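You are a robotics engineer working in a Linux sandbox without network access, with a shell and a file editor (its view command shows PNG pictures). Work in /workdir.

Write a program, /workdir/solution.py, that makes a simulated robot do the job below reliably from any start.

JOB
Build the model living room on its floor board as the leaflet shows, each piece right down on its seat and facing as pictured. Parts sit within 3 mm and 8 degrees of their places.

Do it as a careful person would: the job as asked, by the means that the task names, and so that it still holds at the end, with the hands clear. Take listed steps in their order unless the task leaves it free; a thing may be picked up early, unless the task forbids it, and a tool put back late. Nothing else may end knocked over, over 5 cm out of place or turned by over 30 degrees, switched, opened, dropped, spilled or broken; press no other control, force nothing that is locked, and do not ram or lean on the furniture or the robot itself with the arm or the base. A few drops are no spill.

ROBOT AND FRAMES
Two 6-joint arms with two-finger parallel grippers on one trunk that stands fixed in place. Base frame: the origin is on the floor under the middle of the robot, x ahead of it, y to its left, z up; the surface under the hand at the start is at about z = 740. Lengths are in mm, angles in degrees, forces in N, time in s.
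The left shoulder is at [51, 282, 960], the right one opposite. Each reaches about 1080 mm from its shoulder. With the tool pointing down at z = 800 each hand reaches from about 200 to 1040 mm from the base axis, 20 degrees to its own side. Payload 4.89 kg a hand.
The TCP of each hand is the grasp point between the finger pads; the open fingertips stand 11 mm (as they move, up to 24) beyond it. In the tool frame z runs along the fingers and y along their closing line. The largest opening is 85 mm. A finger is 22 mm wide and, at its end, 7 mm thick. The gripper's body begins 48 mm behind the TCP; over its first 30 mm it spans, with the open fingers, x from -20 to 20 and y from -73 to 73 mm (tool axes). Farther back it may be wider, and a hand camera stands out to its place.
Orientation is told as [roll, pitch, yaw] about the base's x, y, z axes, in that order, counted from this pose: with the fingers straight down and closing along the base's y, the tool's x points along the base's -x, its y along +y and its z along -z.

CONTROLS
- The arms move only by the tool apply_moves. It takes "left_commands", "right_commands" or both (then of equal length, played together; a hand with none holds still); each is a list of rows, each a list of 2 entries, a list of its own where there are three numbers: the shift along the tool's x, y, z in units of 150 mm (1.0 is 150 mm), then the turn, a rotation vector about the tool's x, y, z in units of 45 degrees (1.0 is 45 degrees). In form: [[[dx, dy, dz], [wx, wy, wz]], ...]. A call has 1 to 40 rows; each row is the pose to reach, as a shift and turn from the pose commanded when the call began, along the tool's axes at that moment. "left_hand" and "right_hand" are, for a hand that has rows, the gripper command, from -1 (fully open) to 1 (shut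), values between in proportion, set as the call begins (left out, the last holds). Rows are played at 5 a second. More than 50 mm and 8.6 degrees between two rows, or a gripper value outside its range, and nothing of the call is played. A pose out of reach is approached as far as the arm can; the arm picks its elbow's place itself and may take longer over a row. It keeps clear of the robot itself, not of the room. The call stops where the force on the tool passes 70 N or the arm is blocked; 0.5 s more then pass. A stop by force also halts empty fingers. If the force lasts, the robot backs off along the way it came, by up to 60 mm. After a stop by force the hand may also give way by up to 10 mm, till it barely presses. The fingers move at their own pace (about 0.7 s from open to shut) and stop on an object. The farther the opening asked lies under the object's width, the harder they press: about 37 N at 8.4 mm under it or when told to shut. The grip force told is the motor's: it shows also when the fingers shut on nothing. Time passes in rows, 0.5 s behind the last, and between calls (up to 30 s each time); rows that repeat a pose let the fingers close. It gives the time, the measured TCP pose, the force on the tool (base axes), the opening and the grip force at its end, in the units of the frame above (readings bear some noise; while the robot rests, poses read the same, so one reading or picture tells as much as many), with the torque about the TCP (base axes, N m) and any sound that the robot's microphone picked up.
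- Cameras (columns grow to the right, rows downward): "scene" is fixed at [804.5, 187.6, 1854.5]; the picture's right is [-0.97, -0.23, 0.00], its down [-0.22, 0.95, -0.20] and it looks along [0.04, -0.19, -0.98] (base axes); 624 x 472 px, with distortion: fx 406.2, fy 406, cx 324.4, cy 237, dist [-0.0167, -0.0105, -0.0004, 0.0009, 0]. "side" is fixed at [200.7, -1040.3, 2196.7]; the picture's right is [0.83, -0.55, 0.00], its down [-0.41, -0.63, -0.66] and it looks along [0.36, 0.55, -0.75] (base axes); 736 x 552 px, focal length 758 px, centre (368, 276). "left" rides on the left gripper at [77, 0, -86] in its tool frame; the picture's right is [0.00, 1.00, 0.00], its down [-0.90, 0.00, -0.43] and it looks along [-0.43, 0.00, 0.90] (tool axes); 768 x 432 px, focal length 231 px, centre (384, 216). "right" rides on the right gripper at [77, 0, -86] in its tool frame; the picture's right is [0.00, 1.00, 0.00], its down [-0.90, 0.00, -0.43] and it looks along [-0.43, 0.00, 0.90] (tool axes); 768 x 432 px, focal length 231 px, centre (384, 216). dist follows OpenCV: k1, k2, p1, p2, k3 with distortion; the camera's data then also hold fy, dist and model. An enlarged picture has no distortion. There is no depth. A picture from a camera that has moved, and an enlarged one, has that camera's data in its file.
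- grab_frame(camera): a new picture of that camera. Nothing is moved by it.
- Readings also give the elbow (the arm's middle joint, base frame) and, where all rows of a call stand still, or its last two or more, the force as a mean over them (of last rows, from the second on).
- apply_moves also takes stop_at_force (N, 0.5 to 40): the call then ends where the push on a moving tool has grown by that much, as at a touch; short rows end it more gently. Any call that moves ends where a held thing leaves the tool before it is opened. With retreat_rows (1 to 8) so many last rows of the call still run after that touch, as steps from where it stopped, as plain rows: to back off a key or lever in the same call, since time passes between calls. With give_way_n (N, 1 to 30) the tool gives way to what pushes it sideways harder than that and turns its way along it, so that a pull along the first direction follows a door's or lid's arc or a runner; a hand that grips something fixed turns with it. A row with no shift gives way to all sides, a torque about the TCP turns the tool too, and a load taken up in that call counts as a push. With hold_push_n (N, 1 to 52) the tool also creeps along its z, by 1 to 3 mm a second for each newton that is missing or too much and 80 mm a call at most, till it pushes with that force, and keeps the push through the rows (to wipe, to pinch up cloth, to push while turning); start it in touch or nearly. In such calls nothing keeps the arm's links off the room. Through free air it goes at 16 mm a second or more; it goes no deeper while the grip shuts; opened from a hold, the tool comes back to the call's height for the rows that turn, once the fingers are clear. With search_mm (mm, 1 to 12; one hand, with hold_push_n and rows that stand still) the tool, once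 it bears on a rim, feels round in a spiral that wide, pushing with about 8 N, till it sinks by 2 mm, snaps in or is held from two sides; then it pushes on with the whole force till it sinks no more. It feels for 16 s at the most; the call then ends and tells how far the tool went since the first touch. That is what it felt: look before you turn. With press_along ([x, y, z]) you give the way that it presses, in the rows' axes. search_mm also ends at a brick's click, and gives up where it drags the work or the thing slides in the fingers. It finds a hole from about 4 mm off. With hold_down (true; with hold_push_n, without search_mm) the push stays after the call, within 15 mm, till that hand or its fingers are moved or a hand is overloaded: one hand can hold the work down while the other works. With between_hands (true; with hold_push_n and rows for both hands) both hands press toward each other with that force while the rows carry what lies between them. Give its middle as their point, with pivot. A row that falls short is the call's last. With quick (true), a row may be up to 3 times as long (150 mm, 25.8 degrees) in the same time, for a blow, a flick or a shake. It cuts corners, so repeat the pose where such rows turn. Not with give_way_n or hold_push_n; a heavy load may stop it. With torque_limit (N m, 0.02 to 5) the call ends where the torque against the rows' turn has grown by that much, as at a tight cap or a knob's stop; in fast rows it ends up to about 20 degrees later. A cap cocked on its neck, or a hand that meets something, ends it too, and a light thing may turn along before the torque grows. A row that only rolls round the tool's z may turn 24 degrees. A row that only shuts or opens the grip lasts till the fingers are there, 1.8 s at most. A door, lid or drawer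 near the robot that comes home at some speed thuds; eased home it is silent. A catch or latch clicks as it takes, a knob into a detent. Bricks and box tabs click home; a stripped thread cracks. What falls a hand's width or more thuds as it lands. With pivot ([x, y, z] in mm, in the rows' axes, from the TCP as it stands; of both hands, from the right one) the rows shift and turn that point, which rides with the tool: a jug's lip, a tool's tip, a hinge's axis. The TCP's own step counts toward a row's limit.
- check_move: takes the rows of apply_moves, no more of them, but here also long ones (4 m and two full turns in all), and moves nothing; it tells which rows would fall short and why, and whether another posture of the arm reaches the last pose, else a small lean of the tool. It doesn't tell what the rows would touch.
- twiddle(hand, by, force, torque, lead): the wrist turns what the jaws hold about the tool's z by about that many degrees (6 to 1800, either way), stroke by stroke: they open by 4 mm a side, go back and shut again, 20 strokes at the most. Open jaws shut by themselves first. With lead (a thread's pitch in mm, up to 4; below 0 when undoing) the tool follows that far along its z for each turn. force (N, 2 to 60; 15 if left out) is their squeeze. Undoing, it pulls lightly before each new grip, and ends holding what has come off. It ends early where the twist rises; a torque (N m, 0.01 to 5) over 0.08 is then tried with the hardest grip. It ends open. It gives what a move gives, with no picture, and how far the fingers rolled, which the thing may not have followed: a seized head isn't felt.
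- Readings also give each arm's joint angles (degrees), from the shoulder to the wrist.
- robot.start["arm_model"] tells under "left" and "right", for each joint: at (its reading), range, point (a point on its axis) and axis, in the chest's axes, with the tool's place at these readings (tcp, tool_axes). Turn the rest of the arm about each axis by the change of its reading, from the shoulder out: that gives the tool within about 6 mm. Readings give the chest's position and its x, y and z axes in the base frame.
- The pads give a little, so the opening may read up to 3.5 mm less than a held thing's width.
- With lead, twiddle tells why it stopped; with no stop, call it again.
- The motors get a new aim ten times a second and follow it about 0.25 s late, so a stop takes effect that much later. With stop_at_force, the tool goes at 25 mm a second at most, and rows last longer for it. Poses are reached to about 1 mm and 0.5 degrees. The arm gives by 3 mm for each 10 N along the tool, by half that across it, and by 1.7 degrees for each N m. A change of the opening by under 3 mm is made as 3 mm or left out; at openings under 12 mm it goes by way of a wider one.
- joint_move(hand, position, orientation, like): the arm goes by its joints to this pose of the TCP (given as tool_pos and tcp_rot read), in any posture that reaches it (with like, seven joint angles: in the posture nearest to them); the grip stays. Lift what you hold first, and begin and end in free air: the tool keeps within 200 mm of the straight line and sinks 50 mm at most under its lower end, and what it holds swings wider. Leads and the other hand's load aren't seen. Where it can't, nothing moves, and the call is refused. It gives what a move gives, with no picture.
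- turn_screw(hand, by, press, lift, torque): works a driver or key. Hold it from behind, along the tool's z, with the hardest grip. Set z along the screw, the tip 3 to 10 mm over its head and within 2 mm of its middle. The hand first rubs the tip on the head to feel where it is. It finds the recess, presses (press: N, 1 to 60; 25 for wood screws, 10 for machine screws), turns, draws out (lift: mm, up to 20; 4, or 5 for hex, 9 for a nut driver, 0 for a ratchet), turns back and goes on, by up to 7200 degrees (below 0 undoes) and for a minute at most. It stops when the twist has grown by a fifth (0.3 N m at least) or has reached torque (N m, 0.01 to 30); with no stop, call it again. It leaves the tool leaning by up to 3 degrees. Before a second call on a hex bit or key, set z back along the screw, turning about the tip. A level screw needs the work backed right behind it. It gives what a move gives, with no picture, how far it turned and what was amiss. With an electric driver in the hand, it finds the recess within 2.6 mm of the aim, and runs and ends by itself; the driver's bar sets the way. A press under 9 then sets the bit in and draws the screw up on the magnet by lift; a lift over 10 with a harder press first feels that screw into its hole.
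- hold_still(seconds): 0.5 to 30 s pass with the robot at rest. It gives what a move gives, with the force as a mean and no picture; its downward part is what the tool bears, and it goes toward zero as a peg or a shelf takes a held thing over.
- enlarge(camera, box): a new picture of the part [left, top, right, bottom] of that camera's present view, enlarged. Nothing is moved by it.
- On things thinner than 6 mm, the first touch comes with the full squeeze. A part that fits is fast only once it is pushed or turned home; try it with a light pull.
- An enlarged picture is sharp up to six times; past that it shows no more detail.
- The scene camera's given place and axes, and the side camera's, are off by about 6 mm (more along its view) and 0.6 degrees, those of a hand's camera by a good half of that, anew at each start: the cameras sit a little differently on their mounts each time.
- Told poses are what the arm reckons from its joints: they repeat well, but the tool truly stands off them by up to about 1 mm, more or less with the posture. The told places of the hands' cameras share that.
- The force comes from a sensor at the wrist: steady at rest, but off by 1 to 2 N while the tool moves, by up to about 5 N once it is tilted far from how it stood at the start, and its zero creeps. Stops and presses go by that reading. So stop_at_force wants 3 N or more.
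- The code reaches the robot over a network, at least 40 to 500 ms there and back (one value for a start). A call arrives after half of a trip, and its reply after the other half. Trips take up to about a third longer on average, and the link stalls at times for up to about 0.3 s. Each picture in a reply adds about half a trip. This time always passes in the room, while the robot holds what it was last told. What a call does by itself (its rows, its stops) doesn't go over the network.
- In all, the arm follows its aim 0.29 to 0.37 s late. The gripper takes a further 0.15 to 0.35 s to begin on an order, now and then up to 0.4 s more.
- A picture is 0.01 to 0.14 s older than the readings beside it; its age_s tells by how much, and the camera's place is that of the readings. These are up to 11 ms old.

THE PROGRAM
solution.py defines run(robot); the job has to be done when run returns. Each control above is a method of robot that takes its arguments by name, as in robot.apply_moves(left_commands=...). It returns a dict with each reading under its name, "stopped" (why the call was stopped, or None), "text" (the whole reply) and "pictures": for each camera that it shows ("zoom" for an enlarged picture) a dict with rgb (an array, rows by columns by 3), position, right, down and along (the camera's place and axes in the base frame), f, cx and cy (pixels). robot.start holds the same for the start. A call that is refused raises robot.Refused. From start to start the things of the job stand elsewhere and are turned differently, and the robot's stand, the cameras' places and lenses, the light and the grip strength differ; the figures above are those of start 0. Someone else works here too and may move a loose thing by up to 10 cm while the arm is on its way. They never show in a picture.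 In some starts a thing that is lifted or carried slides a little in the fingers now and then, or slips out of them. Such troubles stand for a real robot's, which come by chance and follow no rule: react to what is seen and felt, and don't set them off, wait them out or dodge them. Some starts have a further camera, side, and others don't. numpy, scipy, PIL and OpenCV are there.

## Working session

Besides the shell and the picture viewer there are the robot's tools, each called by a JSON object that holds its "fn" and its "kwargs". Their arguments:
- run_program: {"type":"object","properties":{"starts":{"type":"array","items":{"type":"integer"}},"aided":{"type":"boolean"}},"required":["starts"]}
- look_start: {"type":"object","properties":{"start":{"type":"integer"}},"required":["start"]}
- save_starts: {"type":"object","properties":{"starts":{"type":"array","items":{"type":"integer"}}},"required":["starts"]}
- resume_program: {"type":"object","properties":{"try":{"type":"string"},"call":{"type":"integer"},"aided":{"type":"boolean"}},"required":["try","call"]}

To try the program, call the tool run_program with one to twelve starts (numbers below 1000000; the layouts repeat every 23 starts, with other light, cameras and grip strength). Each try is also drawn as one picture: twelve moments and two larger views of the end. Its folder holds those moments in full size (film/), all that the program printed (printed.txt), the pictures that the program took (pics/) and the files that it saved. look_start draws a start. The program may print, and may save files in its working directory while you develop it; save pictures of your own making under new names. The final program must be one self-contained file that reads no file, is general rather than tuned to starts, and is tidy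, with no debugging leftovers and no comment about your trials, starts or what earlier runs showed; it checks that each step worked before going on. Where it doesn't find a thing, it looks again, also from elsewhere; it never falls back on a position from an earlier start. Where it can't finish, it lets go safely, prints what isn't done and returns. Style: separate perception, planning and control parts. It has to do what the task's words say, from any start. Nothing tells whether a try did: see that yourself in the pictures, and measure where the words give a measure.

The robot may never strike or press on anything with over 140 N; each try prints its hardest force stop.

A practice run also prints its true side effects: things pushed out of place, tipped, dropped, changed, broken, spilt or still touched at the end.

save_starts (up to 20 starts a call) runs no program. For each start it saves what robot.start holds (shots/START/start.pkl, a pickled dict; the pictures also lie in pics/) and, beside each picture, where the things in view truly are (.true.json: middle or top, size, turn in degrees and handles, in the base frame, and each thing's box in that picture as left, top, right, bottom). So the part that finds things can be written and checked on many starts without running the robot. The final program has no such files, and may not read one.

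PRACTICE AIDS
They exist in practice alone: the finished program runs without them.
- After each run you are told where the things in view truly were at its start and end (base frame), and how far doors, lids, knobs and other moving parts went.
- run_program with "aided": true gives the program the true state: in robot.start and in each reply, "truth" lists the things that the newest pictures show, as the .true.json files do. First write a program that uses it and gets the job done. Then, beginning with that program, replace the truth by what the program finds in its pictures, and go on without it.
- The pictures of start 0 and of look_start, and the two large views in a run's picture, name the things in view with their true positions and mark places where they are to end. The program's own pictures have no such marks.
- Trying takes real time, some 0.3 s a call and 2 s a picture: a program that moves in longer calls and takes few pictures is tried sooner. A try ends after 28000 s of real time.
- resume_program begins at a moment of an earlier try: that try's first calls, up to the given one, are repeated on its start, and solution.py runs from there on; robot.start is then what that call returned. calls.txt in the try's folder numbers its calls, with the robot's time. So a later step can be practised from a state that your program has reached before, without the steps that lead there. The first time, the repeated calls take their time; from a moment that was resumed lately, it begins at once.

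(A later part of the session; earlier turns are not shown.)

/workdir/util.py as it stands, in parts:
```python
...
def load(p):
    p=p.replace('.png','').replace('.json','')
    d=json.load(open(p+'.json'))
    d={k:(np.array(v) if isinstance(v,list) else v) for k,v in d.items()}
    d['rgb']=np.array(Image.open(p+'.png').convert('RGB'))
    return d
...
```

```bash
cd /workdir && cat dev/kin.py dev/t4.py dev/cal0.py util.py
```

```text
import numpy as np
from scipy.spatial.transform import Rotation as Rot
DOWN=np.diag([-1.,1.,-1.])
SIDE={'left':1.,'right':-1.}
def rot(axis,deg):
    v=np.eye(3)['xyz'.index(axis)] if isinstance(axis,str) else np.asarray(axis,float)/np.linalg.norm(axis)
    return Rot.from_rotvec(v*np.radians(deg)).as_matrix()
def pose(p=(0,0,0),R=np.eye(3)):
    T=np.eye(4);T[:3,:3]=R;T[:3,3]=p;return T
def inv(T): return pose(-T[:3,:3].T@T[:3,3],T[:3,:3].T)
def ik(hand,T):
    s=SIDE[hand]; z=T[:3,2]
    d=T[:3,3]-242*z-np.array([60,420*s,960.])
    rho=np.hypot(d[0],d[1])
    if rho<150: return None,-1e3
    a=np.arctan2(d[1],d[0])+np.arcsin(134*s/rho)
    e=np.array([np.cos(a),np.sin(a),0]); l=np.array([-e[1],e[0],0])
    u=np.cross(z,l); u/=np.linalg.norm(u)
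    c=d-100*u; r,h=c@e,c[2]; D=np.hypot(r,h)
    slack=817-D
    D=min(D,816.999)
    q3=np.arccos((D*D-425**2-392**2)/(2*425*392))
    q2=np.arctan2(r,h)-np.arctan2(392*np.sin(q3),425+392*np.cos(q3))
    q4=q2+q3+np.arctan2(u[2],u@e)
    q5=np.pi/2+s*np.arcsin(z@l)
    q6=-s*np.arctan2(np.cross(-u,T[:3,0])@z,-u@T[:3,0])
    return np.degrees([-s*a,q2,q3,q4,q5,q6]),slack
def fk(hand,q):
    s=SIDE[hand]; q1,q2,q3,q4,q5,q6=np.radians(q); a=-s*q1
    e=np.array([np.cos(a),np.sin(a),0]); l=np.array([-e[1],e[0],0]); k=np.array([0,0,1.])
    c=425*(np.sin(q2)*e+np.cos(q2)*k)+392*(np.sin(q2+q3)*e+np.cos(q2+q3)*k)
    el=q4-q2-q3; u=np.cos(el)*e+np.sin(el)*k
    b=s*(q5-np.pi/2); z=np.cos(b)*np.cross(l,u)+np.sin(b)*l
    x=-u*np.cos(q6)+np.cross(z,-u)*np.sin(-s*q6)
    return pose(np.array([60,420*s,960.])+c-134*s*l+100*u+242*z,np.stack([x,np.cross(z,x),z],1))
def told(r,h): return pose(r[h+'_tool_pos'],Rot.from_euler('xyz',r[h+'_tcp_rot'],degrees=True).as_matrix()@DOWN)
def tool(p,yaw=0,pitch=0,roll=0): return pose(p,rot('z',yaw)@rot('y',pitch)@rot('x',roll)@DOWN)
def between(A,B,mm=45,deg=8):
    w=Rot.from_matrix(B[:3,:3]@A[:3,:3].T).as_rotvec(); d=B[:3,3]-A[:3,3]
    n=max(1,int(np.ceil(max(np.linalg.norm(d)/mm,np.degrees(np.linalg.norm(w))/deg))))
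    return [pose(A[:3,3]+d*t,Rot.from_rotvec(w*t).as_matrix()@A[:3,:3]) for t in np.arange(1,n+1)/n]
class Bot:
    def __init__(s,robot): s.robot=robot; s.r=robot.start; s.cmd={h:told(s.r,h) for h in SIDE}
    def T(s,h): return told(s.r,h)
    def q(s,h): return np.delete(s.r[h+'_joint angles'],2)
    def play(s,h,path,gap=None,**kw):
        for i in range(0,len(path),40):
            A=inv(s.cmd[h]); rows=[]
            for P in path[i:i+40]:
                D=A@P; rows.append([(D[:3,3]/150).tolist(),(Rot.from_matrix(D[:3,:3]).as_rotvec(degrees=True)/45).tolist()])
            a={h+'_commands':rows}
            if gap is not None: a[h+'_hand']=float(np.clip(1-2*gap/85,-1,1))
            s.r=s.robot.apply_moves(**a,**kw)
            if s.r['stopped'] or kw.get('hold_push_n'):
                print('STOP',s.r['stopped']); s.cmd[h]=s.T(h); break
            s.cmd[h]=P
        return s.r
    def go(s,h,T,mm=45,deg=8,**kw): return s.play(h,between(s.cmd[h],T,mm,deg),**kw)
    def jgo(s,h,T,**kw):
        q0=ik(h,s.cmd[h])[0]; q1,sl=ik(h,T)
        assert sl>0 and abs(q1[5])<175,(q1,sl)
        n=2
        while True:
            P=[fk(h,q0+(q1-q0)*t) for t in np.linspace(0,1,n)]
            if all(len(between(a,b))==1 for a,b in zip(P,P[1:])): break
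            n+=1
        return s.play(h,P[1:],**kw)
    def grip(s,h,gap): return s.play(h,[s.cmd[h]]*2,gap=gap)
    def err(s,h):
        D=s.T(h); C=s.cmd[h]
        return np.round(D[:3,3]-C[:3,3],2),np.round(Rot.from_matrix(D[:3,:3]@C[:3,:3].T).as_rotvec(degrees=True),2)
    def cam(s,h):
        return s.T(h)@pose([77,0,-86],np.array([[0,1,0],[-.9026,0,-.4305],[-.4305,0,.9026]]).T)
    def zoom(s,h,P,k):
        c=inv(s.cam(h))@np.append(P,1); u=384+231.3*c[0]/c[2]; v=216+231.3*c[1]/c[2]
        w,hh=384/k,216/k; u=np.clip(u,w,768-w); v=np.clip(v,hh,432-hh)
        return s.robot.enlarge(camera=h,box=[float(u-w),float(v-hh),float(u+w),float(v+hh)])['pictures']['zoom']
CAM=pose([77,0,-86],np.array([[0,1,0],[-np.cos(.445),0,-np.sin(.445)],[-np.sin(.445),0,np.cos(.445)]]).T)
def frame(p,z,x):
    z=np.array(z,float);z/=np.linalg.norm(z);x=np.array(x,float);x-=z*(x@z);x/=np.linalg.norm(x);return pose(p,np.stack([x,np.cross(z,x),z],1))
def lookpose(h,eye,at,up=0):
    best=None
    for r in range(0,360,10):
        T=frame(eye,np.subtract(at,eye),[.3,.2,1])@pose(R=rot('z',r)@rot('x',-up))@inv(CAM)
        q,sl=ik(h,T)
        if q is None or sl<5 or abs(q[5])>170 or not 15<q[4]<165 or q[2]>150: continue
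        low=min((T@[0,y,z,1])[2] for y,z in ((50,12),(-50,12),(73,-60),(-73,-60),(0,-242)))
        sc=min(low,900)-abs(q[5])*.1
        if best is None or sc>best[0]: best=(sc,T,low)
    return best[1] if best else None
import pickle
CLOSE=True
def aimed(R,at,d):
    ray=R@np.array([-np.sin(.12),0,np.cos(.12)])
    return pose(np.array(at)-d*ray-R@CAM[:3,3],R)
def tilt(az,t,spin): return rot('z',az)@rot('y',-t)@rot('z',spin)@DOWN
def calposes(h):
    s=SIDE[h]
    return [aimed(tilt(-s*az,t,-s*sp),(845,-30,759),270) for az,t,sp in ((0,15,0),(85,35,20),(10,35,165))]
def run(robot):
    b=Bot(robot); log=[]
    for h in SIDE: b.jgo(h,tool((420,480*SIDE[h],1050)))
    log.append(('scene','full',None,robot.grab_frame(camera='scene')['pictures']['scene']))
    for x in (0,300):
        for y in (0,227):
            log.append(('scene','tile',None,robot.enlarge(camera='scene',box=[x,y,x+324,y+245])['pictures']['zoom']))
    for h in SIDE:
        for T in calposes(h):
            b.jgo(h,T); log.append((h,'cal',b.T(h),b.zoom(h,(845,-30,759),2)))
        if CLOSE:
            b.jgo(h,aimed(tilt(0,20,0),(845,300*SIDE[h],759),400))
            for az,t in ((-35,45),(35,45),(0,20)):
                for th in robot.start['truth']:
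                    if th['centre'][1]*SIDE[h]<0: continue
                    for d in range(300,600,20):
                        T=aimed(tilt(az,t,0),th['centre'],d)
                        q,sl=ik(h,T)
                        if sl>5 and T[2,3]>900: break
                    else: continue
                    b.jgo(h,T); log.append((h,th['name'],b.T(h),b.zoom(h,th['centre'],float(np.clip(432*d/231/(np.linalg.norm(th['size'])*.9+15),2,6)))))
        b.jgo(h,tool((420,480*SIDE[h],1050)))
    pickle.dump(log,open('log.pkl','wb'))
import sys,pickle; sys.path.insert(0,'/workdir'); sys.path.insert(0,'/workdir/src')
from p1_geometry import *
from util import truth,proj
from PIL import Image
np.set_printoptions(precision=2,suppress=True,linewidth=160)
HOLES=np.array([(x,y,0) for x in(-86,-50) for y in (5,85)]+[(x,y,0) for x in (12,48) for y in (-15,105)],float)
def camT(c):
    R=np.stack([c['right'],c['down'],c['along']],1);u,_,v=np.linalg.svd(R);return pose(c['position'],u@v)
def spots(c):
    g=c['rgb'].astype(np.float32).mean(2); bg=cv2.medianBlur(g.astype(np.uint8),41).astype(np.float32)
    w=np.clip((0.7*bg-g)/(0.2*bg+1),0,1)*(bg>90); L,n=ndimage.label(w>0); out=[]
    for i,sl in enumerate(ndimage.find_objects(L)):
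        mm=L[sl]==i+1; a=mm.sum()
        if 6<a<400 and a>0.6*mm.size and g[sl][mm].min()<0.45*bg[sl].mean():
            y,x=ndimage.center_of_mass(w[sl]*mm); out.append((x+sl[1].start+.5,y+sl[0].start+.5))
    return (np.array(out).reshape(-1,2)-[c['cx'],c['cy']])/c['f']
def calib(log):
    obs=[]; H=HOLES+[864.5,-74.5,759]
    for h,k,T,c in log:
        if k not in('cal','tile'): continue
        r=spots(c); C=camT(c); d=np.c_[r,np.ones(len(r))]@C[:3,:3].T; P=C[:3,3]+d*((759-C[2,3])/d[:,2:])
        if not len(P): continue
        best=[]
        for o in (P[:,None]-H[None]).reshape(-1,3):
            if np.linalg.norm(o)>35: continue
            D=np.linalg.norm(P[:,None]-o-H[None],axis=2); m=[(j,D[:,j].argmin()) for j in range(8) if D[:,j].min()<6]
            if len(m)>len(best): best=m
        if len(best)>=3: obs.append((h,C,HOLES[[j for j,_ in best]],r[[i for _,i in best]]))
    ix={'left':0,'right':1,'scene':2}; S={'left':.5,'right':-.5,'scene':0}
    def cam(x,h,C): return pose(S[h]*x[18:21])@C@motion(x[6*ix[h]:6*ix[h]+6])
    def res(x):
        B=pose(x[21:24])@turn(Z,x[24]); out=[]
        for h,C,P,r in obs:
            p=apply(inverse(cam(x,h,C))@B,P); out.append((p[:,:2]-r*p[:,2:]).ravel())
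        return np.concatenate(out+[x[:18]*np.tile([.02,.02,.01,.2,.2,.2],3),x[18:21]*.05])
    s=least_squares(res,np.r_[np.zeros(21),864.5,-74.5,759,0],loss='soft_l1',f_scale=.3); x=s.x
    print(x[:18].reshape(3,6),x[18:],s.fun.std(),[len(o[2]) for o in obs])
    out=[]
    for h,k,T,c in log:
        c=dict(c);C=cam(x,h,camT(c)); c['position']=C[:3,3]; c['right'],c['down'],c['along']=C[:3,:3].T; out.append((h,k,T,c))
    return out
def plane(c,T,a0,a1,b0,b1,res,step=10):
    A,B=np.meshgrid(np.arange(a0,a1,res),np.arange(b1,b0,-res))
    P=A[...,None]*T[:3,0]+B[...,None]*T[:3,1]+T[:3,3]
    uv=proj(c,P).astype(np.float32); im=cv2.remap(c['rgb'],uv[...,0]-.5,uv[...,1]-.5,cv2.INTER_CUBIC)
    for a in np.arange(np.ceil(a0/step)*step,a1-res,step):
        r=int(round((a-a0)/res)); im[::5,r]=(255,0,0); cv2.putText(im,str(int(a)),(r+1,10),0,.33,(0,0,255))
    for a in np.arange(np.ceil(b0/step+.1)*step,b1,step):
        r=int(round((b1-a)/res)); im[r,::5]=(255,0,0); cv2.putText(im,str(int(a)),(1,r-1),0,.33,(0,0,255))
    return im
if __name__=='__main__':
    for s in (2,18):
        L=calib(pickle.load(open(f'runs/009_start{s}/log.pkl','rb'))); pickle.dump(L,open(f'tmp/close{s}.pkl','wb'))
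    L=pickle.load(open(f'tmp/close2.pkl','rb'))
    ims=[]
    for i,(h,k,T,c) in enumerate(L):
        if 'model' in k:
            im=c['rgb'][:,120:648].copy(); cv2.putText(im,str(i),(5,50),0,2,(255,0,255),3); ims.append(cv2.resize(im,None,fx=.4,fy=.4,interpolation=cv2.INTER_AREA))
    ims+=[ims[0]*0]*5
    Image.fromarray(np.vstack([np.hstack(ims[i:i+8]) for i in range(0,48,8)])).save('tmp/a.png')
import pickle,json,glob
import numpy as np, cv2
from PIL import Image
def truth(s):
    th={}
    for f in glob.glob(f'/workdir/shots/{s}/pics/*.true.json'):
        for t in json.load(open(f))['things']:
            th[(t['name'],tuple(t['centre']))]=t
    return list(th.values())
def start(s): return pickle.load(open(f'/workdir/shots/{s}/start.pkl','rb'))
def load(p):
    p=p.replace('.png','').replace('.json','')
    d=json.load(open(p+'.json'))
    d={k:(np.array(v) if isinstance(v,list) else v) for k,v in d.items()}
    d['rgb']=np.array(Image.open(p+'.png').convert('RGB'))
    return d
def proj(c,P):
    P=np.asarray(P,float)-c['position']
    z=P@c['along']; x=P@c['right']/z; y=P@c['down']/z
    if 'dist' in c:
        k1,k2,p1,p2,k3=c['dist']; r=x*x+y*y; g=1+k1*r+k2*r*r+k3*r**3
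        x,y=x*g+2*p1*x*y+p2*(r+2*x*x), y*g+p1*(r+2*y*y)+2*p2*x*y
    return np.stack([c['f']*x+c['cx'],c.get('fy',c['f'])*y+c['cy']],-1)
def ortho(c,x0,x1,y0,y1,z,res):
    X,Y=np.meshgrid(np.arange(x1,x0,-res),np.arange(y1,y0,-res),indexing='ij')
    uv=proj(c,np.stack([X,Y,np.full_like(X,z)],-1)).astype(np.float32)
    return cv2.remap(c['rgb'],uv[...,0]-.5,uv[...,1]-.5,cv2.INTER_CUBIC)
```

```bash
cd /workdir && cat dev/dims.py
```

```text
from cal0 import *
exec(open('/workdir/src/p3_robot.py').read()); exec(open('/workdir/src/p4a_view.py').read())
from scipy.spatial import cKDTree
class Part:
    def __init__(s,solids):
        s.solids=solids; s.edges=np.vstack([a.edges for a in solids]); s.edge_sides=np.vstack([a.edge_sides for a in solids])
        s.sharp=np.vecdot(s.edge_sides[:,0],s.edge_sides[:,1])<0.5
        c=np.vstack([a.corners for a in solids]); s.middle=(c.min(0)+c.max(0))/2; s.radius=np.linalg.norm(c-s.middle,axis=1).max()
    def shows(s,eye,p): return ~np.any([a.hides(eye,p) for a in s.solids],axis=0)
def tenon(x,y,w,d,z0,z1,c,ch): return Solid(np.vstack([block((x-w/2,x+w/2),(y-d/2,y+d/2),(z0,z1-ch)).corners,block((x-w/2+c,x+w/2-c),(y-d/2+c,y+d/2-c),(z0,z1)).corners]))
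def front(xs,y,zs): return block(xs,(y-.2,y),zs)
M={
'window wall':(lambda w=212,t=20,h=115,a=19,b=43,z0=12,z1=35.5,z2=39.5,z3=103:[block(w,t,(0,h))]+[front((k*b-a,k*b+a),-t/2,z) for k in(-1.5,-.5,.5,1.5) for z in((z0,z1),(z2,z3))]),
'fireplace wall':(lambda w=132,t=20,h=115,mw=100,md=17,m0=83,m1=88,sw=88,hw=60,h1=67,sd=10.3:[block(w,t,(0,h)),block(mw,(-md,-t/2),(m0,m1)),block(sw,(-sd,-t/2+.1),(0,m0)),front(hw,-sd,(0,h1))]),
'sofa base':(lambda w=154,d=58,z0=20,z1=30,r=2.5,lr=2.7,cx=30.5,cy=-8,cw=23,cd=16,ch=38,ax=69.5,aw=6,ad=24,ah=39,by=22,bw=50,bd=6,c=1.5:[block(w,d,(z0,z1),rounding=r)]+[lathe([(1.5,0),(lr,4),(lr,z0+1)],at=shift(x,y),sides=12) for x in(-60,60) for y in(-18,18)]+[tenon(s*cx,cy,cw,cd,z1,ch,c,2.5) for s in(-1,1)]+[tenon(s*ax,0,aw,ad,z1,ah,c,2.5) for s in(-1,1)]+[tenon(0,by,bw,bd,z1,ah,c,2.5)]),
'sofa arm':(lambda w=15,d=58,h=26,r=3:[block(w,d,(0,h),rounding=r)]),
'seat cushion':(lambda w=59,d=42,h=13,r=3:[block(w,d,(0,h),rounding=r)]),
'sofa back':(lambda w=120,d=14,h=42,r=3:[block(w,d,(0,h),rounding=r)]),
'coffee table':(lambda w=100,d=52,z0=34,h=40,r=.8,lr=2.6:[block(w,d,(z0,h),rounding=r)]+[lathe([(1.5,0),(lr,4),(lr,z0+1)],at=shift(x,y),sides=12) for x in(-40,40) for y in(-18,18)]),
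'sideboard':(lambda w=108,d=32,h=70,x0=-50,x1=0,z=19,dz=15.4,t=2.3,a=24,b=32,u=37,v=53:[block(w,d,(0,h))]+[front((x0,x1),-d/2,(z+k*dz-t/2,z+k*dz+t/2)) for k in range(3)]+[front((x-1,x+1),-d/2,(u,v)) for x in (a,b)]),
'trunk':(lambda w=50,d=30,h=31,lw=6,z0=12.5,z1=23.5:[block(w,d,(0,h)),front(lw,-d/2,(z0,z1))]),
'armchair':(lambda w=50,y0=-27.5,y1=26,z=22,ai=16,rx=21.5,rz=46.5,rr=6.5,by=21,ch=33,bi=17,ry=26:[block(w,(y0,y1),(0,z)),block(2*ai,(y0,bi+3),(z-4,ch),rounding=3),block(w-1,(bi,y1-.1),(z-1,rz)),rod((-rx,by,rz),(rx,by,rz),rr,sides=20)]+[q for s in(-1,1) for q in(block((s*ai,s*w/2),(y0,y1),(z,rz)),lathe([(rr-2,0),(rr,2),(rr,ry-y0-2),(rr-2,ry-y0)],at=shift(s*rx,y0,rz)@turn(X,-90),sides=20))]),
'pouffe':(lambda r=20,r0=18,z0=2,r1=16,z1=27.5,h=31:[lathe([(r0,0),(r,z0),(r,z1),(r1,h)])]),
'side table':(lambda r0=14,z0=12,rs=4.5,r=20,z1=34,h=45:[lathe([(r0,0),(r0,z0)]),lathe([(rs,z0),(rs,z1)]),lathe([(r,z1),(r,h)])]),
'tree':(lambda r0=11,r1=14,h=24:[lathe([(r0,0),(r1,h)]),lathe([(2,h),(2,36)])]),
'lamp stand':(lambda r=17,z=12,hr=6.5,h0=71,h1=88,pr=3.3,h=97,a=13,b=3.5,lr=1.5:[lathe([(r,0),(r,z)]),lathe([(hr,h0),(hr,h1)]),lathe([(pr,h1),(pr,h-3),(2,h)])]+[rod(apply(turn(Z,k),(0,a,z-1)),apply(turn(Z,k),(0,b,h0+1)),lr) for k in(0,120,240)]),
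}
def draw(view,part,F,others=()):
    im=cv2.resize(np.clip(view.rgb,0,255).astype(np.uint8),None,fx=2,fy=2,interpolation=cv2.INTER_CUBIC)
    uv=view.project(apply(F,outline(part,F,view,1.2,others)[0]))*2
    for u,v in uv: cv2.circle(im,(int(u*8-4),int(v*8-4)),8,(255,0,255),-1,cv2.LINE_AA,3)
    a=np.maximum(uv.min(0)-15,0).astype(int);b=(uv.max(0)+15).astype(int); im=im[a[1]:b[1],a[0]:b[0]]
    k=440/max(im.shape); im=cv2.resize(im,None,fx=k,fy=k,interpolation=cv2.INTER_AREA); o=np.zeros((440,440,3),np.uint8); o[:im.shape[0],:im.shape[1]]=im[:440,:440]; return o
def dimfit(mk,groups,free=(0,1,5),prior=.3):
    names=mk.__code__.co_varnames[:mk.__code__.co_argcount]; p0=np.array(mk.__defaults__,float); n=len(p0)
    nv=sum(len(g[1]) for g in groups); x=np.r_[p0,np.zeros(6*len(groups)+2*nv)]
    def fr(x):
        k=0
        for g,(F,vs) in enumerate(groups):
            for v in vs:
                o=x[n+6*len(groups)+2*k:][:2]; k+=1
                yield v,pose(v.camera[:3,:2]@o)@F@motion(x[n+6*g:][:6])
    W=np.r_[np.full(n,prior),np.tile([.05 if i in free else 3 if i==2 else 50 for i in range(6)],len(groups)),np.full(2*nv,3.)]; x0=x.copy()
    for reach in (1.8,1.2,.8):
        part=Part(mk(*x[:n])); meas=[]
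        for v,F in fr(x):
            P,D=outline(part,F,v,1.); px,nr=picture_normals(v,apply(F,P),D@F[:3,:3].T); sz=v.pixel_size(F[:3,3])
            o,w=nearest_edges(v,px,nr,max(2,reach/sz)); meas.append((px+o[:,None]*nr,w,sz,nr))
        cache={}
        def res(x):
            key=tuple(x[:n])
            if key not in cache:
                part=Part(mk(*key)); cache[key]=[outline(part,F,v,.4) for v,F in fr(x)]
            out=[]
            for (v,F),(m,w,sz,mn),(P,D) in zip(fr(x),meas,cache[key]):
                px,nr=picture_normals(v,apply(F,P),D@F[:3,:3].T); dd=lambda a:4*np.c_[a[:,0]**2-a[:,1]**2,2*a[:,0]*a[:,1]]
                i=cKDTree(np.c_[px,dd(nr)]).query(np.c_[m,dd(mn)])[1]; out.append(np.vecdot(m-px[i],nr[i])*np.sign(np.vecdot(nr[i],mn))*sz*w)
            return np.concatenate(out+[(x-x0)*W])
        for it in range(2):
            r=res(x); J=np.stack([(res(x+.1*e)-r)/.1 for e in np.eye(len(x))],1); J[:-len(x)]=np.where(np.abs(J[:-len(x)])>4,0,J[:-len(x)])
            w=1/(1+(r/(reach/3))**2); w[-len(x):]=1
            x=x-np.linalg.solve((J.T*w)@J,(J.T*w)@r)
    print('  ',' '.join(f'{a}={b:.2f}' for a,b in zip(names,x)),'| dz',x[n+2:n+6*len(groups):6],'res',np.median(np.abs(r)).round(3))
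    return Part(mk(*x[:n])),list(fr(x))
if __name__=='__main__':
    ims=[]
    for name in (sys.argv[1:] or M):
        mk=M[name]; groups=[]; part=Part(mk())
        for s in (2,18):
            L=pickle.load(open(f'tmp/close{s}.pkl','rb'))
            for t in truth(s):
                if t['name']!='model '+name: continue
                vs=[View(c,told_pose(c)) for h,k,T,c in L if k==t['name']]; vs=[v for v in vs if np.linalg.norm(v.project(np.array(t['centre']))-v.size/2)<100]
                F=pose(t['centre'][:2]+[740])@turn(Z,t['yaw'])@shift(0,3.5*(name[0]=='f'))
                f=fit_part(part,F,vs,[5,5,.01,.01,.01,3]); groups.append((f.pose,vs))
        print(name,round(f.support,2),end='')
        part,fs=dimfit(mk,groups); ims.append(draw(fs[1][0],part,fs[1][1]))
    ims+=[ims[0]*0]*4
    Image.fromarray(np.vstack([np.hstack(ims[i:i+4]) for i in range(0,len(ims)-4,4)])).save('tmp/a.png')
```

View /workdir/start0/pics/000_scene.png

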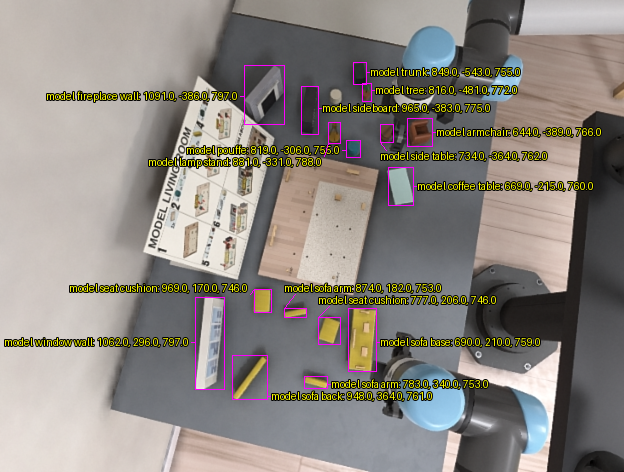

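```bash
cd /workdir && ls runs runs/009_start2 runs/004_start4 pics shots/0 shots/0/pics; cat shots/0/pics/000_scene.true.json | head -c 3500; cat dev/g1.py dev/ba.py mont.py
```

```text
pics:

runs:
003_start4
004_start4
005_start4
006_start4
007_start4
008_start4
009_start18
009_start2

runs/004_start4:
calls.txt
film
film.png
log.pkl
pics
printed.txt
solution.py

runs/009_start2:
calls.txt
film
film.png
log.pkl
pics
printed.txt
solution.py

shots/0:
pics
start.pkl

shots/0/pics:
000_left.json
000_left.png
000_left.true.json
000_right.json
000_right.png
000_right.true.json
000_scene.json
000_scene.png
000_scene.true.json
000_side.json
000_side.png
000_side.true.json
{"time_s": 0.0, "things": [{"name": "model window wall", "centre": [1062.0, 296.0, 797.0], "size": [212.0, 20.0, 115.0], "yaw": -80.0, "tilt": 0, "foot_top_z": [740.0, 855.0], "box": [195, 297, 224, 389]}, {"name": "model fireplace wall", "centre": [1091.0, -386.0, 797.0], "size": [132.0, 27.0, 115.0], "yaw": -114.0, "tilt": 0, "foot_top_z": [740.0, 855.0], "box": [244, 65, 284, 124]}, {"name": "model sofa base", "centre": [690.0, 210.0, 759.0], "size": [154.0, 58.0, 39.0], "yaw": -83.0, "tilt": 0, "foot_top_z": [740.0, 779.0], "box": [348, 308, 376, 371]}, {"name": "model sofa arm", "centre": [783.0, 340.0, 753.0], "size": [15.0, 58.0, 26.0], "yaw": -92.0, "tilt": 0, "foot_top_z": [740.0, 766.0], "box": [304, 376, 327, 388]}, {"name": "model seat cushion", "centre": [777.0, 206.0, 746.0], "size": [59.0, 42.0, 13.0], "yaw": -96.0, "tilt": 0, "foot_top_z": [740.0, 753.0], "box": [318, 317, 340, 344]}, {"name": "model sofa arm", "centre": [874.0, 182.0, 753.0], "size": [15.0, 58.0, 26.0], "yaw": -66.0, "tilt": 0, "foot_top_z": [740.0, 766.0], "box": [284, 308, 306, 317]}, {"name": "model seat cushion", "centre":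 [969.0, 170.0, 746.0], "size": [59.0, 42.0, 13.0], "yaw": -79.0, "tilt": 0, "foot_top_z": [740.0, 753.0], "box": [254, 289, 271, 312]}, {"name": "model sofa back", "centre": [948.0, 364.0, 761.0], "size": [120.0, 14.0, 42.0], "yaw": -114.0, "tilt": 0, "foot_top_z": [740.0, 782.0], "box": [232, 355, 267, 399]}, {"name": "model coffee table", "centre": [669.0, -215.0, 760.0], "size": [100.0, 52.0, 40.0], "yaw": -67.0, "tilt": 0, "foot_top_z": [740.0, 780.0], "box": [388, 167, 413, 205]}, {"name": "model sideboard", "centre": [965.0, -383.0, 775.0], "size": [108.0, 32.0, 70.0], "yaw": -86.0, "tilt": 0, "foot_top_z": [740.0, 810.0], "box": [301, 86, 318, 134]}, {"name": "model armchair", "centre": [644.0, -389.0, 766.0], "size": [56.0, 55.0, 53.0], "yaw": -66.0, "tilt": 0, "foot_top_z": [740.0, 793.0], "box": [407, 118, 432, 146]}, {"name": "model trunk", "centre": [849.0, -543.0, 755.0], "size": [50.0, 30.0, 31.0], "yaw": -68.0, "tilt": 0, "foot_top_z": [740.0, 771.0], "box": [353, 62, 366, 84]}, {"name": "model pouffe", "centre": [819.0, -306.0, 755.0], "size": [40.0, 40.0, 31.0], "yaw": -102.0, "tilt": 0, "foot_top_z": [740.0, 771.0], "box": [346, 140, 360, 157]}, {"name": "model side table", "centre": [734.0, -364.0, 762.0], "size": [40.0, 40.0, 45.0], "yaw": -120.0, "tilt": 0, "foot_top_z": [740.0, 785.0], "box": [380, 124, 393, 142]}, {"name": "model tree", "centre": [816.0, -481.0, 772.0], "size": [28.0, 28.0, 64.0], "yaw": -83.0, "tilt": 0, "foot_top_z": [740.0, 804.0], "box": [362, 83, 371, 101]}, {"name": "model lamp stand", "centre": [881.0, -331.0, 788.0], "size": [34.0, 34.0, 97.0], "yaw": -100.0, "tilt": 0, "foot_top_z": [740.0, 837.0], "box": [328, 122, 340, 143]}]}import sys; sys.path.insert(0,'/workdir'); sys.path.insert(0,'/workdir/dev')
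from util import *; from kin import *
log=pickle.load(open('runs/005_start4/log.pkl','rb'))
COR={'right':[2.22,1.44,-8.38,-0.16,-0.29,-0.06],'left':[-1.91,-0.4,0.29,-0.16,0.3,-0.26]}
def fix(c,h):
    R=np.stack([c['right'],c['down'],c['along']],1); v=COR[h]
    T=pose(c['position'],R)@pose(v[:3],Rot.from_rotvec(v[3:6],degrees=True).as_matrix())
    T[:3,3]+=np.array([-1.61,.79,.89])/2*SIDE[h]
    c=dict(c); c['position']=T[:3,3]; c['right'],c['down'],c['along']=T[:3,:3].T; return c
def plane(c,T,a0,a1,b0,b1,res,step=10):
    A,B=np.meshgrid(np.arange(a0,a1,res),np.arange(b0,b1,res))
    P=A[...,None]*T[:3,0]+B[...,None]*T[:3,1]+T[:3,3]
    uv=proj(c,P).astype(np.float32); im=cv2.remap(c['rgb'],uv[...,0]-.5,uv[...,1]-.5,cv2.INTER_CUBIC)
    im=(255*(im/255.)**.7).astype(np.uint8)
    for a in np.arange(np.ceil(a0/step)*step,a1,step):
        r=int(round((a-a0)/res)); im[::4,r]=(255,0,0); cv2.putText(im,str(int(a)),(r+1,10),0,.33,(0,0,255))
    for a in np.arange(np.ceil(b0/step)*step,b1,step):
        r=int(round((a-b0)/res)); im[r,::4]=(255,0,0); cv2.putText(im,str(int(a)),(1,r-1),0,.33,(0,0,255))
    return im
if __name__=='__main__':
    l=log[0]; T=l[3]
    a=plane(fix(l[4],'left'),T[:,[2,0,1,3]],-200,40,-80,140,.33,20)
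    l=log[17]; T=l[3]
    b=plane(fix(l[4],'left'),T[:,[1,0,2,3]]@pose((0,0,32)),-30,30,-27.5,27.5,.33/4,5)
    top=np.hstack([a,b[:a.shape[0]]])
    bot=np.hstack([log[22][4]['rgb'],log[21][4]['rgb']])[:,:top.shape[1]]
    Image.fromarray(np.vstack([top,bot])).save('tmp/a.png')
import sys; sys.path.insert(0,'/workdir'); sys.path.insert(0,'/workdir/dev')
from util import *; from kin import *
from scipy.optimize import least_squares
from scipy import ndimage as ndi
np.set_printoptions(precision=2,suppress=True,linewidth=160)
log=pickle.load(open('runs/004_start4/log.pkl','rb'))
def camT(c):
    R=np.stack([c['right'],c['down'],c['along']],1);u,_,v=np.linalg.svd(R);return pose(c['position'],u@v)
def back(c,uv,z,T=None):
    T=camT(c) if T is None else T
    d=np.c_[(uv[:,0]-c['cx'])/c['f'],(uv[:,1]-c['cy'])/c['f'],np.ones(len(uv))]@T[:3,:3].T
    return T[:3,3]+d*((z-T[2,3])/d[:,2:])
def holes(c):
    g=c['rgb'].astype(np.float32).mean(2); bg=cv2.medianBlur(g.astype(np.uint8),41).astype(np.float32)
    m=(g<0.62*bg)&(bg>110); L,n=ndi.label(m); out=[]
    for i,sl in enumerate(ndi.find_objects(L)):
        mm=ndi.binary_fill_holes(L[sl]==i+1); a=mm.sum()
        if 6<a<400 and a>0.6*mm.size and g[sl][mm].min()<0.45*bg[sl].mean():
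            y,x=np.nonzero(mm); out.append((x.mean()+sl[1].start+.5,y.mean()+sl[0].start+.5))
    return np.array(out).reshape(-1,2)
c=log[24][2]; H=back(c,holes(c),752); H=H[np.lexsort((H[:,1],np.round(H[:,0]/10)))]
H=H[[0,1,3,4,5,6,8,9]]; obs=[]
for k,(h,T,c) in enumerate(log):
    uv=holes(c)
    if not len(uv): continue
    P=back(c,uv,752); D=np.linalg.norm(P[:,None]-H[None],axis=2)
    for j in range(len(H)):
        if D[:,j].min()<16: obs.append((k,j,uv[D[:,j].argmin()]))
def cor(v): return pose(v[:3],Rot.from_rotvec(v[3:6],degrees=True).as_matrix())
idx={'right':0,'left':1,'scene':2}
def CT(x,k):
    h,T,c=log[k]; C=camT(c)@cor(x[6*idx[h]:6*idx[h]+6])
    if h=='left': C[:3,3]+=x[18:21]/2
    if h=='right': C[:3,3]-=x[18:21]/2
    return C
def res(x):
    Hh=x[21:].reshape(-1,3); r=[]
    Cs={k:inv(CT(x,k)) for k in range(len(log))}
    for k,j,uv in obs:
        c=log[k][2]; p=Cs[k]@np.append(Hh[j],1)
        r+=list((p[:2]/p[2]-(uv-[c['cx'],c['cy']])/c['f'])*p[2])
    return np.r_[r,x[:18]*np.tile([.05,.05,.05,.5,.5,.5],3)]
s=least_squares(res,np.r_[np.zeros(21),H.ravel()],loss='soft_l1',f_scale=.5); X=s.x
if __name__=='__main__':
    print(H); print(s.x[:18].reshape(3,6),s.x[18:21]); print(s.x[21:].reshape(-1,3))
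    r=s.fun[:-18].reshape(-1,2); ks=np.array([o[0] for o in obs])
    for k in np.unique(ks): print(k,log[k][0],(ks==k).sum(),r[ks==k].mean(0),r[ks==k].std(0), (inv(log[k][1])@camT(log[k][2]))[:3,3] if k<24 else '',Rot.from_matrix((inv(log[k][1])@camT(log[k][2]))[:3,:3]).as_euler('xyz',degrees=True) if k<24 else '')
import sys
from PIL import Image, ImageDraw
def mont(files,out,cols=2,scale=1.0,rot=0,label=True):
    ims=[Image.open(f).convert('RGB') for f in files]
    if rot: ims=[i.rotate(rot,expand=True) for i in ims]
    ims=[i.resize((int(i.width*scale),int(i.height*scale)),Image.LANCZOS) for i in ims]
    w=max(i.width for i in ims);h=max(i.height for i in ims)
    rows=(len(ims)+cols-1)//cols
    W=Image.new('RGB',(w*cols,h*rows))
    for k,i in enumerate(ims):
        if label: ImageDraw.Draw(i).text((2,2),files[k].split('/')[-1],fill=(255,0,255))
        W.paste(i,(w*(k%cols),h*(k//cols)))
    W.save(out)
if __name__=='__main__':
    mont(sys.argv[5:],sys.argv[1],int(sys.argv[2]),float(sys.argv[3]),int(sys.argv[4]))
```

```bash
cd /workdir && ls runs/003_start4/pics | head -30; python3 -c "
import pickle,numpy as np
L=pickle.load(open('tmp/cams4.pkl','rb'))
print(type(L),len(L))
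for i,c in enumerate(L):
    if not isinstance(c,dict): c=c[-1]
    print(i,np.round(c['position']),np.round(c['along'],2),round(c['f']),c['rgb'].shape)
"
```

```text
000_left.json
000_left.png
000_right.json
000_right.png
000_scene.json
000_scene.png
000_side.json
000_side.png
001_zoom.json
001_zoom.png
002_zoom.json
002_zoom.png
003_zoom.json
003_zoom.png
004_zoom.json
004_zoom.png
005_zoom.json
005_zoom.png
006_zoom.json
006_zoom.png
007_zoom.json
007_zoom.png
008_zoom.json
008_zoom.png
009_zoom.json
009_zoom.png
010_zoom.json
010_zoom.png
011_zoom.json
011_zoom.png
<class 'list'> 29
0 [741. -57. 993.] [ 0.43 -0.01 -0.9 ] 231 (432, 768, 3)
1 [741. -58. 993.] [ 0.43 -0.   -0.9 ] 463 (432, 768, 3)
2 [ 659.  -58. 1000.] [ 0.65 -0.   -0.76] 231 (432, 768, 3)
3 [ 659.  -58. 1000.] [ 0.65 -0.   -0.76] 463 (432, 768, 3)
4 [828. -99. 993.] [ 0.    0.43 -0.9 ] 231 (432, 768, 3)
5 [828. -99. 994.] [ 0.    0.43 -0.9 ] 463 (432, 768, 3)
6 [762.  10. 993.] [ 0.22 -0.38 -0.9 ] 231 (432, 768, 3)
7 [762.  10. 993.] [ 0.22 -0.38 -0.9 ] 463 (432, 768, 3)
8 [ 847.  -83. 1006.] [-0.25  0.09 -0.96] 231 (432, 768, 3)
9 [ 847.  -83. 1006.] [-0.25  0.09 -0.96] 463 (432, 768, 3)
10 [811. -63. 981.] [ 0.16 -0.01 -0.99] 231 (432, 768, 3)
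11 [811. -63. 981.] [ 0.16 -0.01 -0.99] 463 (432, 768, 3)
12 [742. -62. 985.] [ 0.43  0.01 -0.9 ] 231 (432, 768, 3)
13 [742. -62. 985.] [ 0.43  0.01 -0.9 ] 463 (432, 768, 3)
14 [663. -62. 993.] [ 0.65  0.   -0.76] 231 (432, 768, 3)
15 [663. -62. 993.] [ 0.65  0.   -0.76] 463 (432, 768, 3)
16 [828.  57. 985.] [ 0.01 -0.43 -0.9 ] 231 (432, 768, 3)
17 [827.  57. 985.] [ 0.01 -0.43 -0.9 ] 463 (432, 768, 3)
18 [ 762. -128.  985.] [ 0.21  0.38 -0.9 ] 231 (432, 768, 3)
19 [ 762. -128.  985.] [ 0.21  0.38 -0.9 ] 463 (432, 768, 3)
20 [846. -37. 997.] [-0.25 -0.1  -0.96] 231 (432, 768, 3)
21 [846. -37. 997.] [-0.25 -0.1  -0.96] 463 (432, 768, 3)
22 [813. -57. 974.] [ 0.17  0.01 -0.99] 231 (432, 768, 3)
23 [813. -57. 974.] [ 0.17  0.01 -0.99] 463 (432, 768, 3)
24 [ 714.  -33. 1856.] [ 0.13  0.   -0.99] 1692 (471, 624, 3)
25 [ 714.  -33. 1856.] [ 0.13  0.   -0.99] 3190 (471, 624, 3)
26 [ 714.  -33. 1856.] [ 0.13  0.   -0.99] 3190 (471, 624, 3)
27 [ 714.  -33. 1856.] [ 0.13  0.   -0.99] 3190 (471, 624, 3)
28 [ 714.  -33. 1856.] [ 0.13  0.   -0.99] 3190 (471, 624, 3)
```

```bash
cd /workdir && python3 -c "
import pickle,numpy as np
from PIL import Image
L=pickle.load(open('tmp/cams4.pkl','rb'))
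L=[c if isinstance(c,dict) else c[-1] for c in L]
Image.fromarray(np.vstack([np.hstack([L[3]['rgb'],L[17]['rgb']]),np.hstack([L[2]['rgb'],L[7]['rgb']])])).save('tmp/a.png')
"; python3 mont.py tmp/b.png 4 0.6 0 runs/003_start4/pics/0{01,02,03,04,05,06,07,08,09,10,11}_zoom.png
```

```text
(no output)
```

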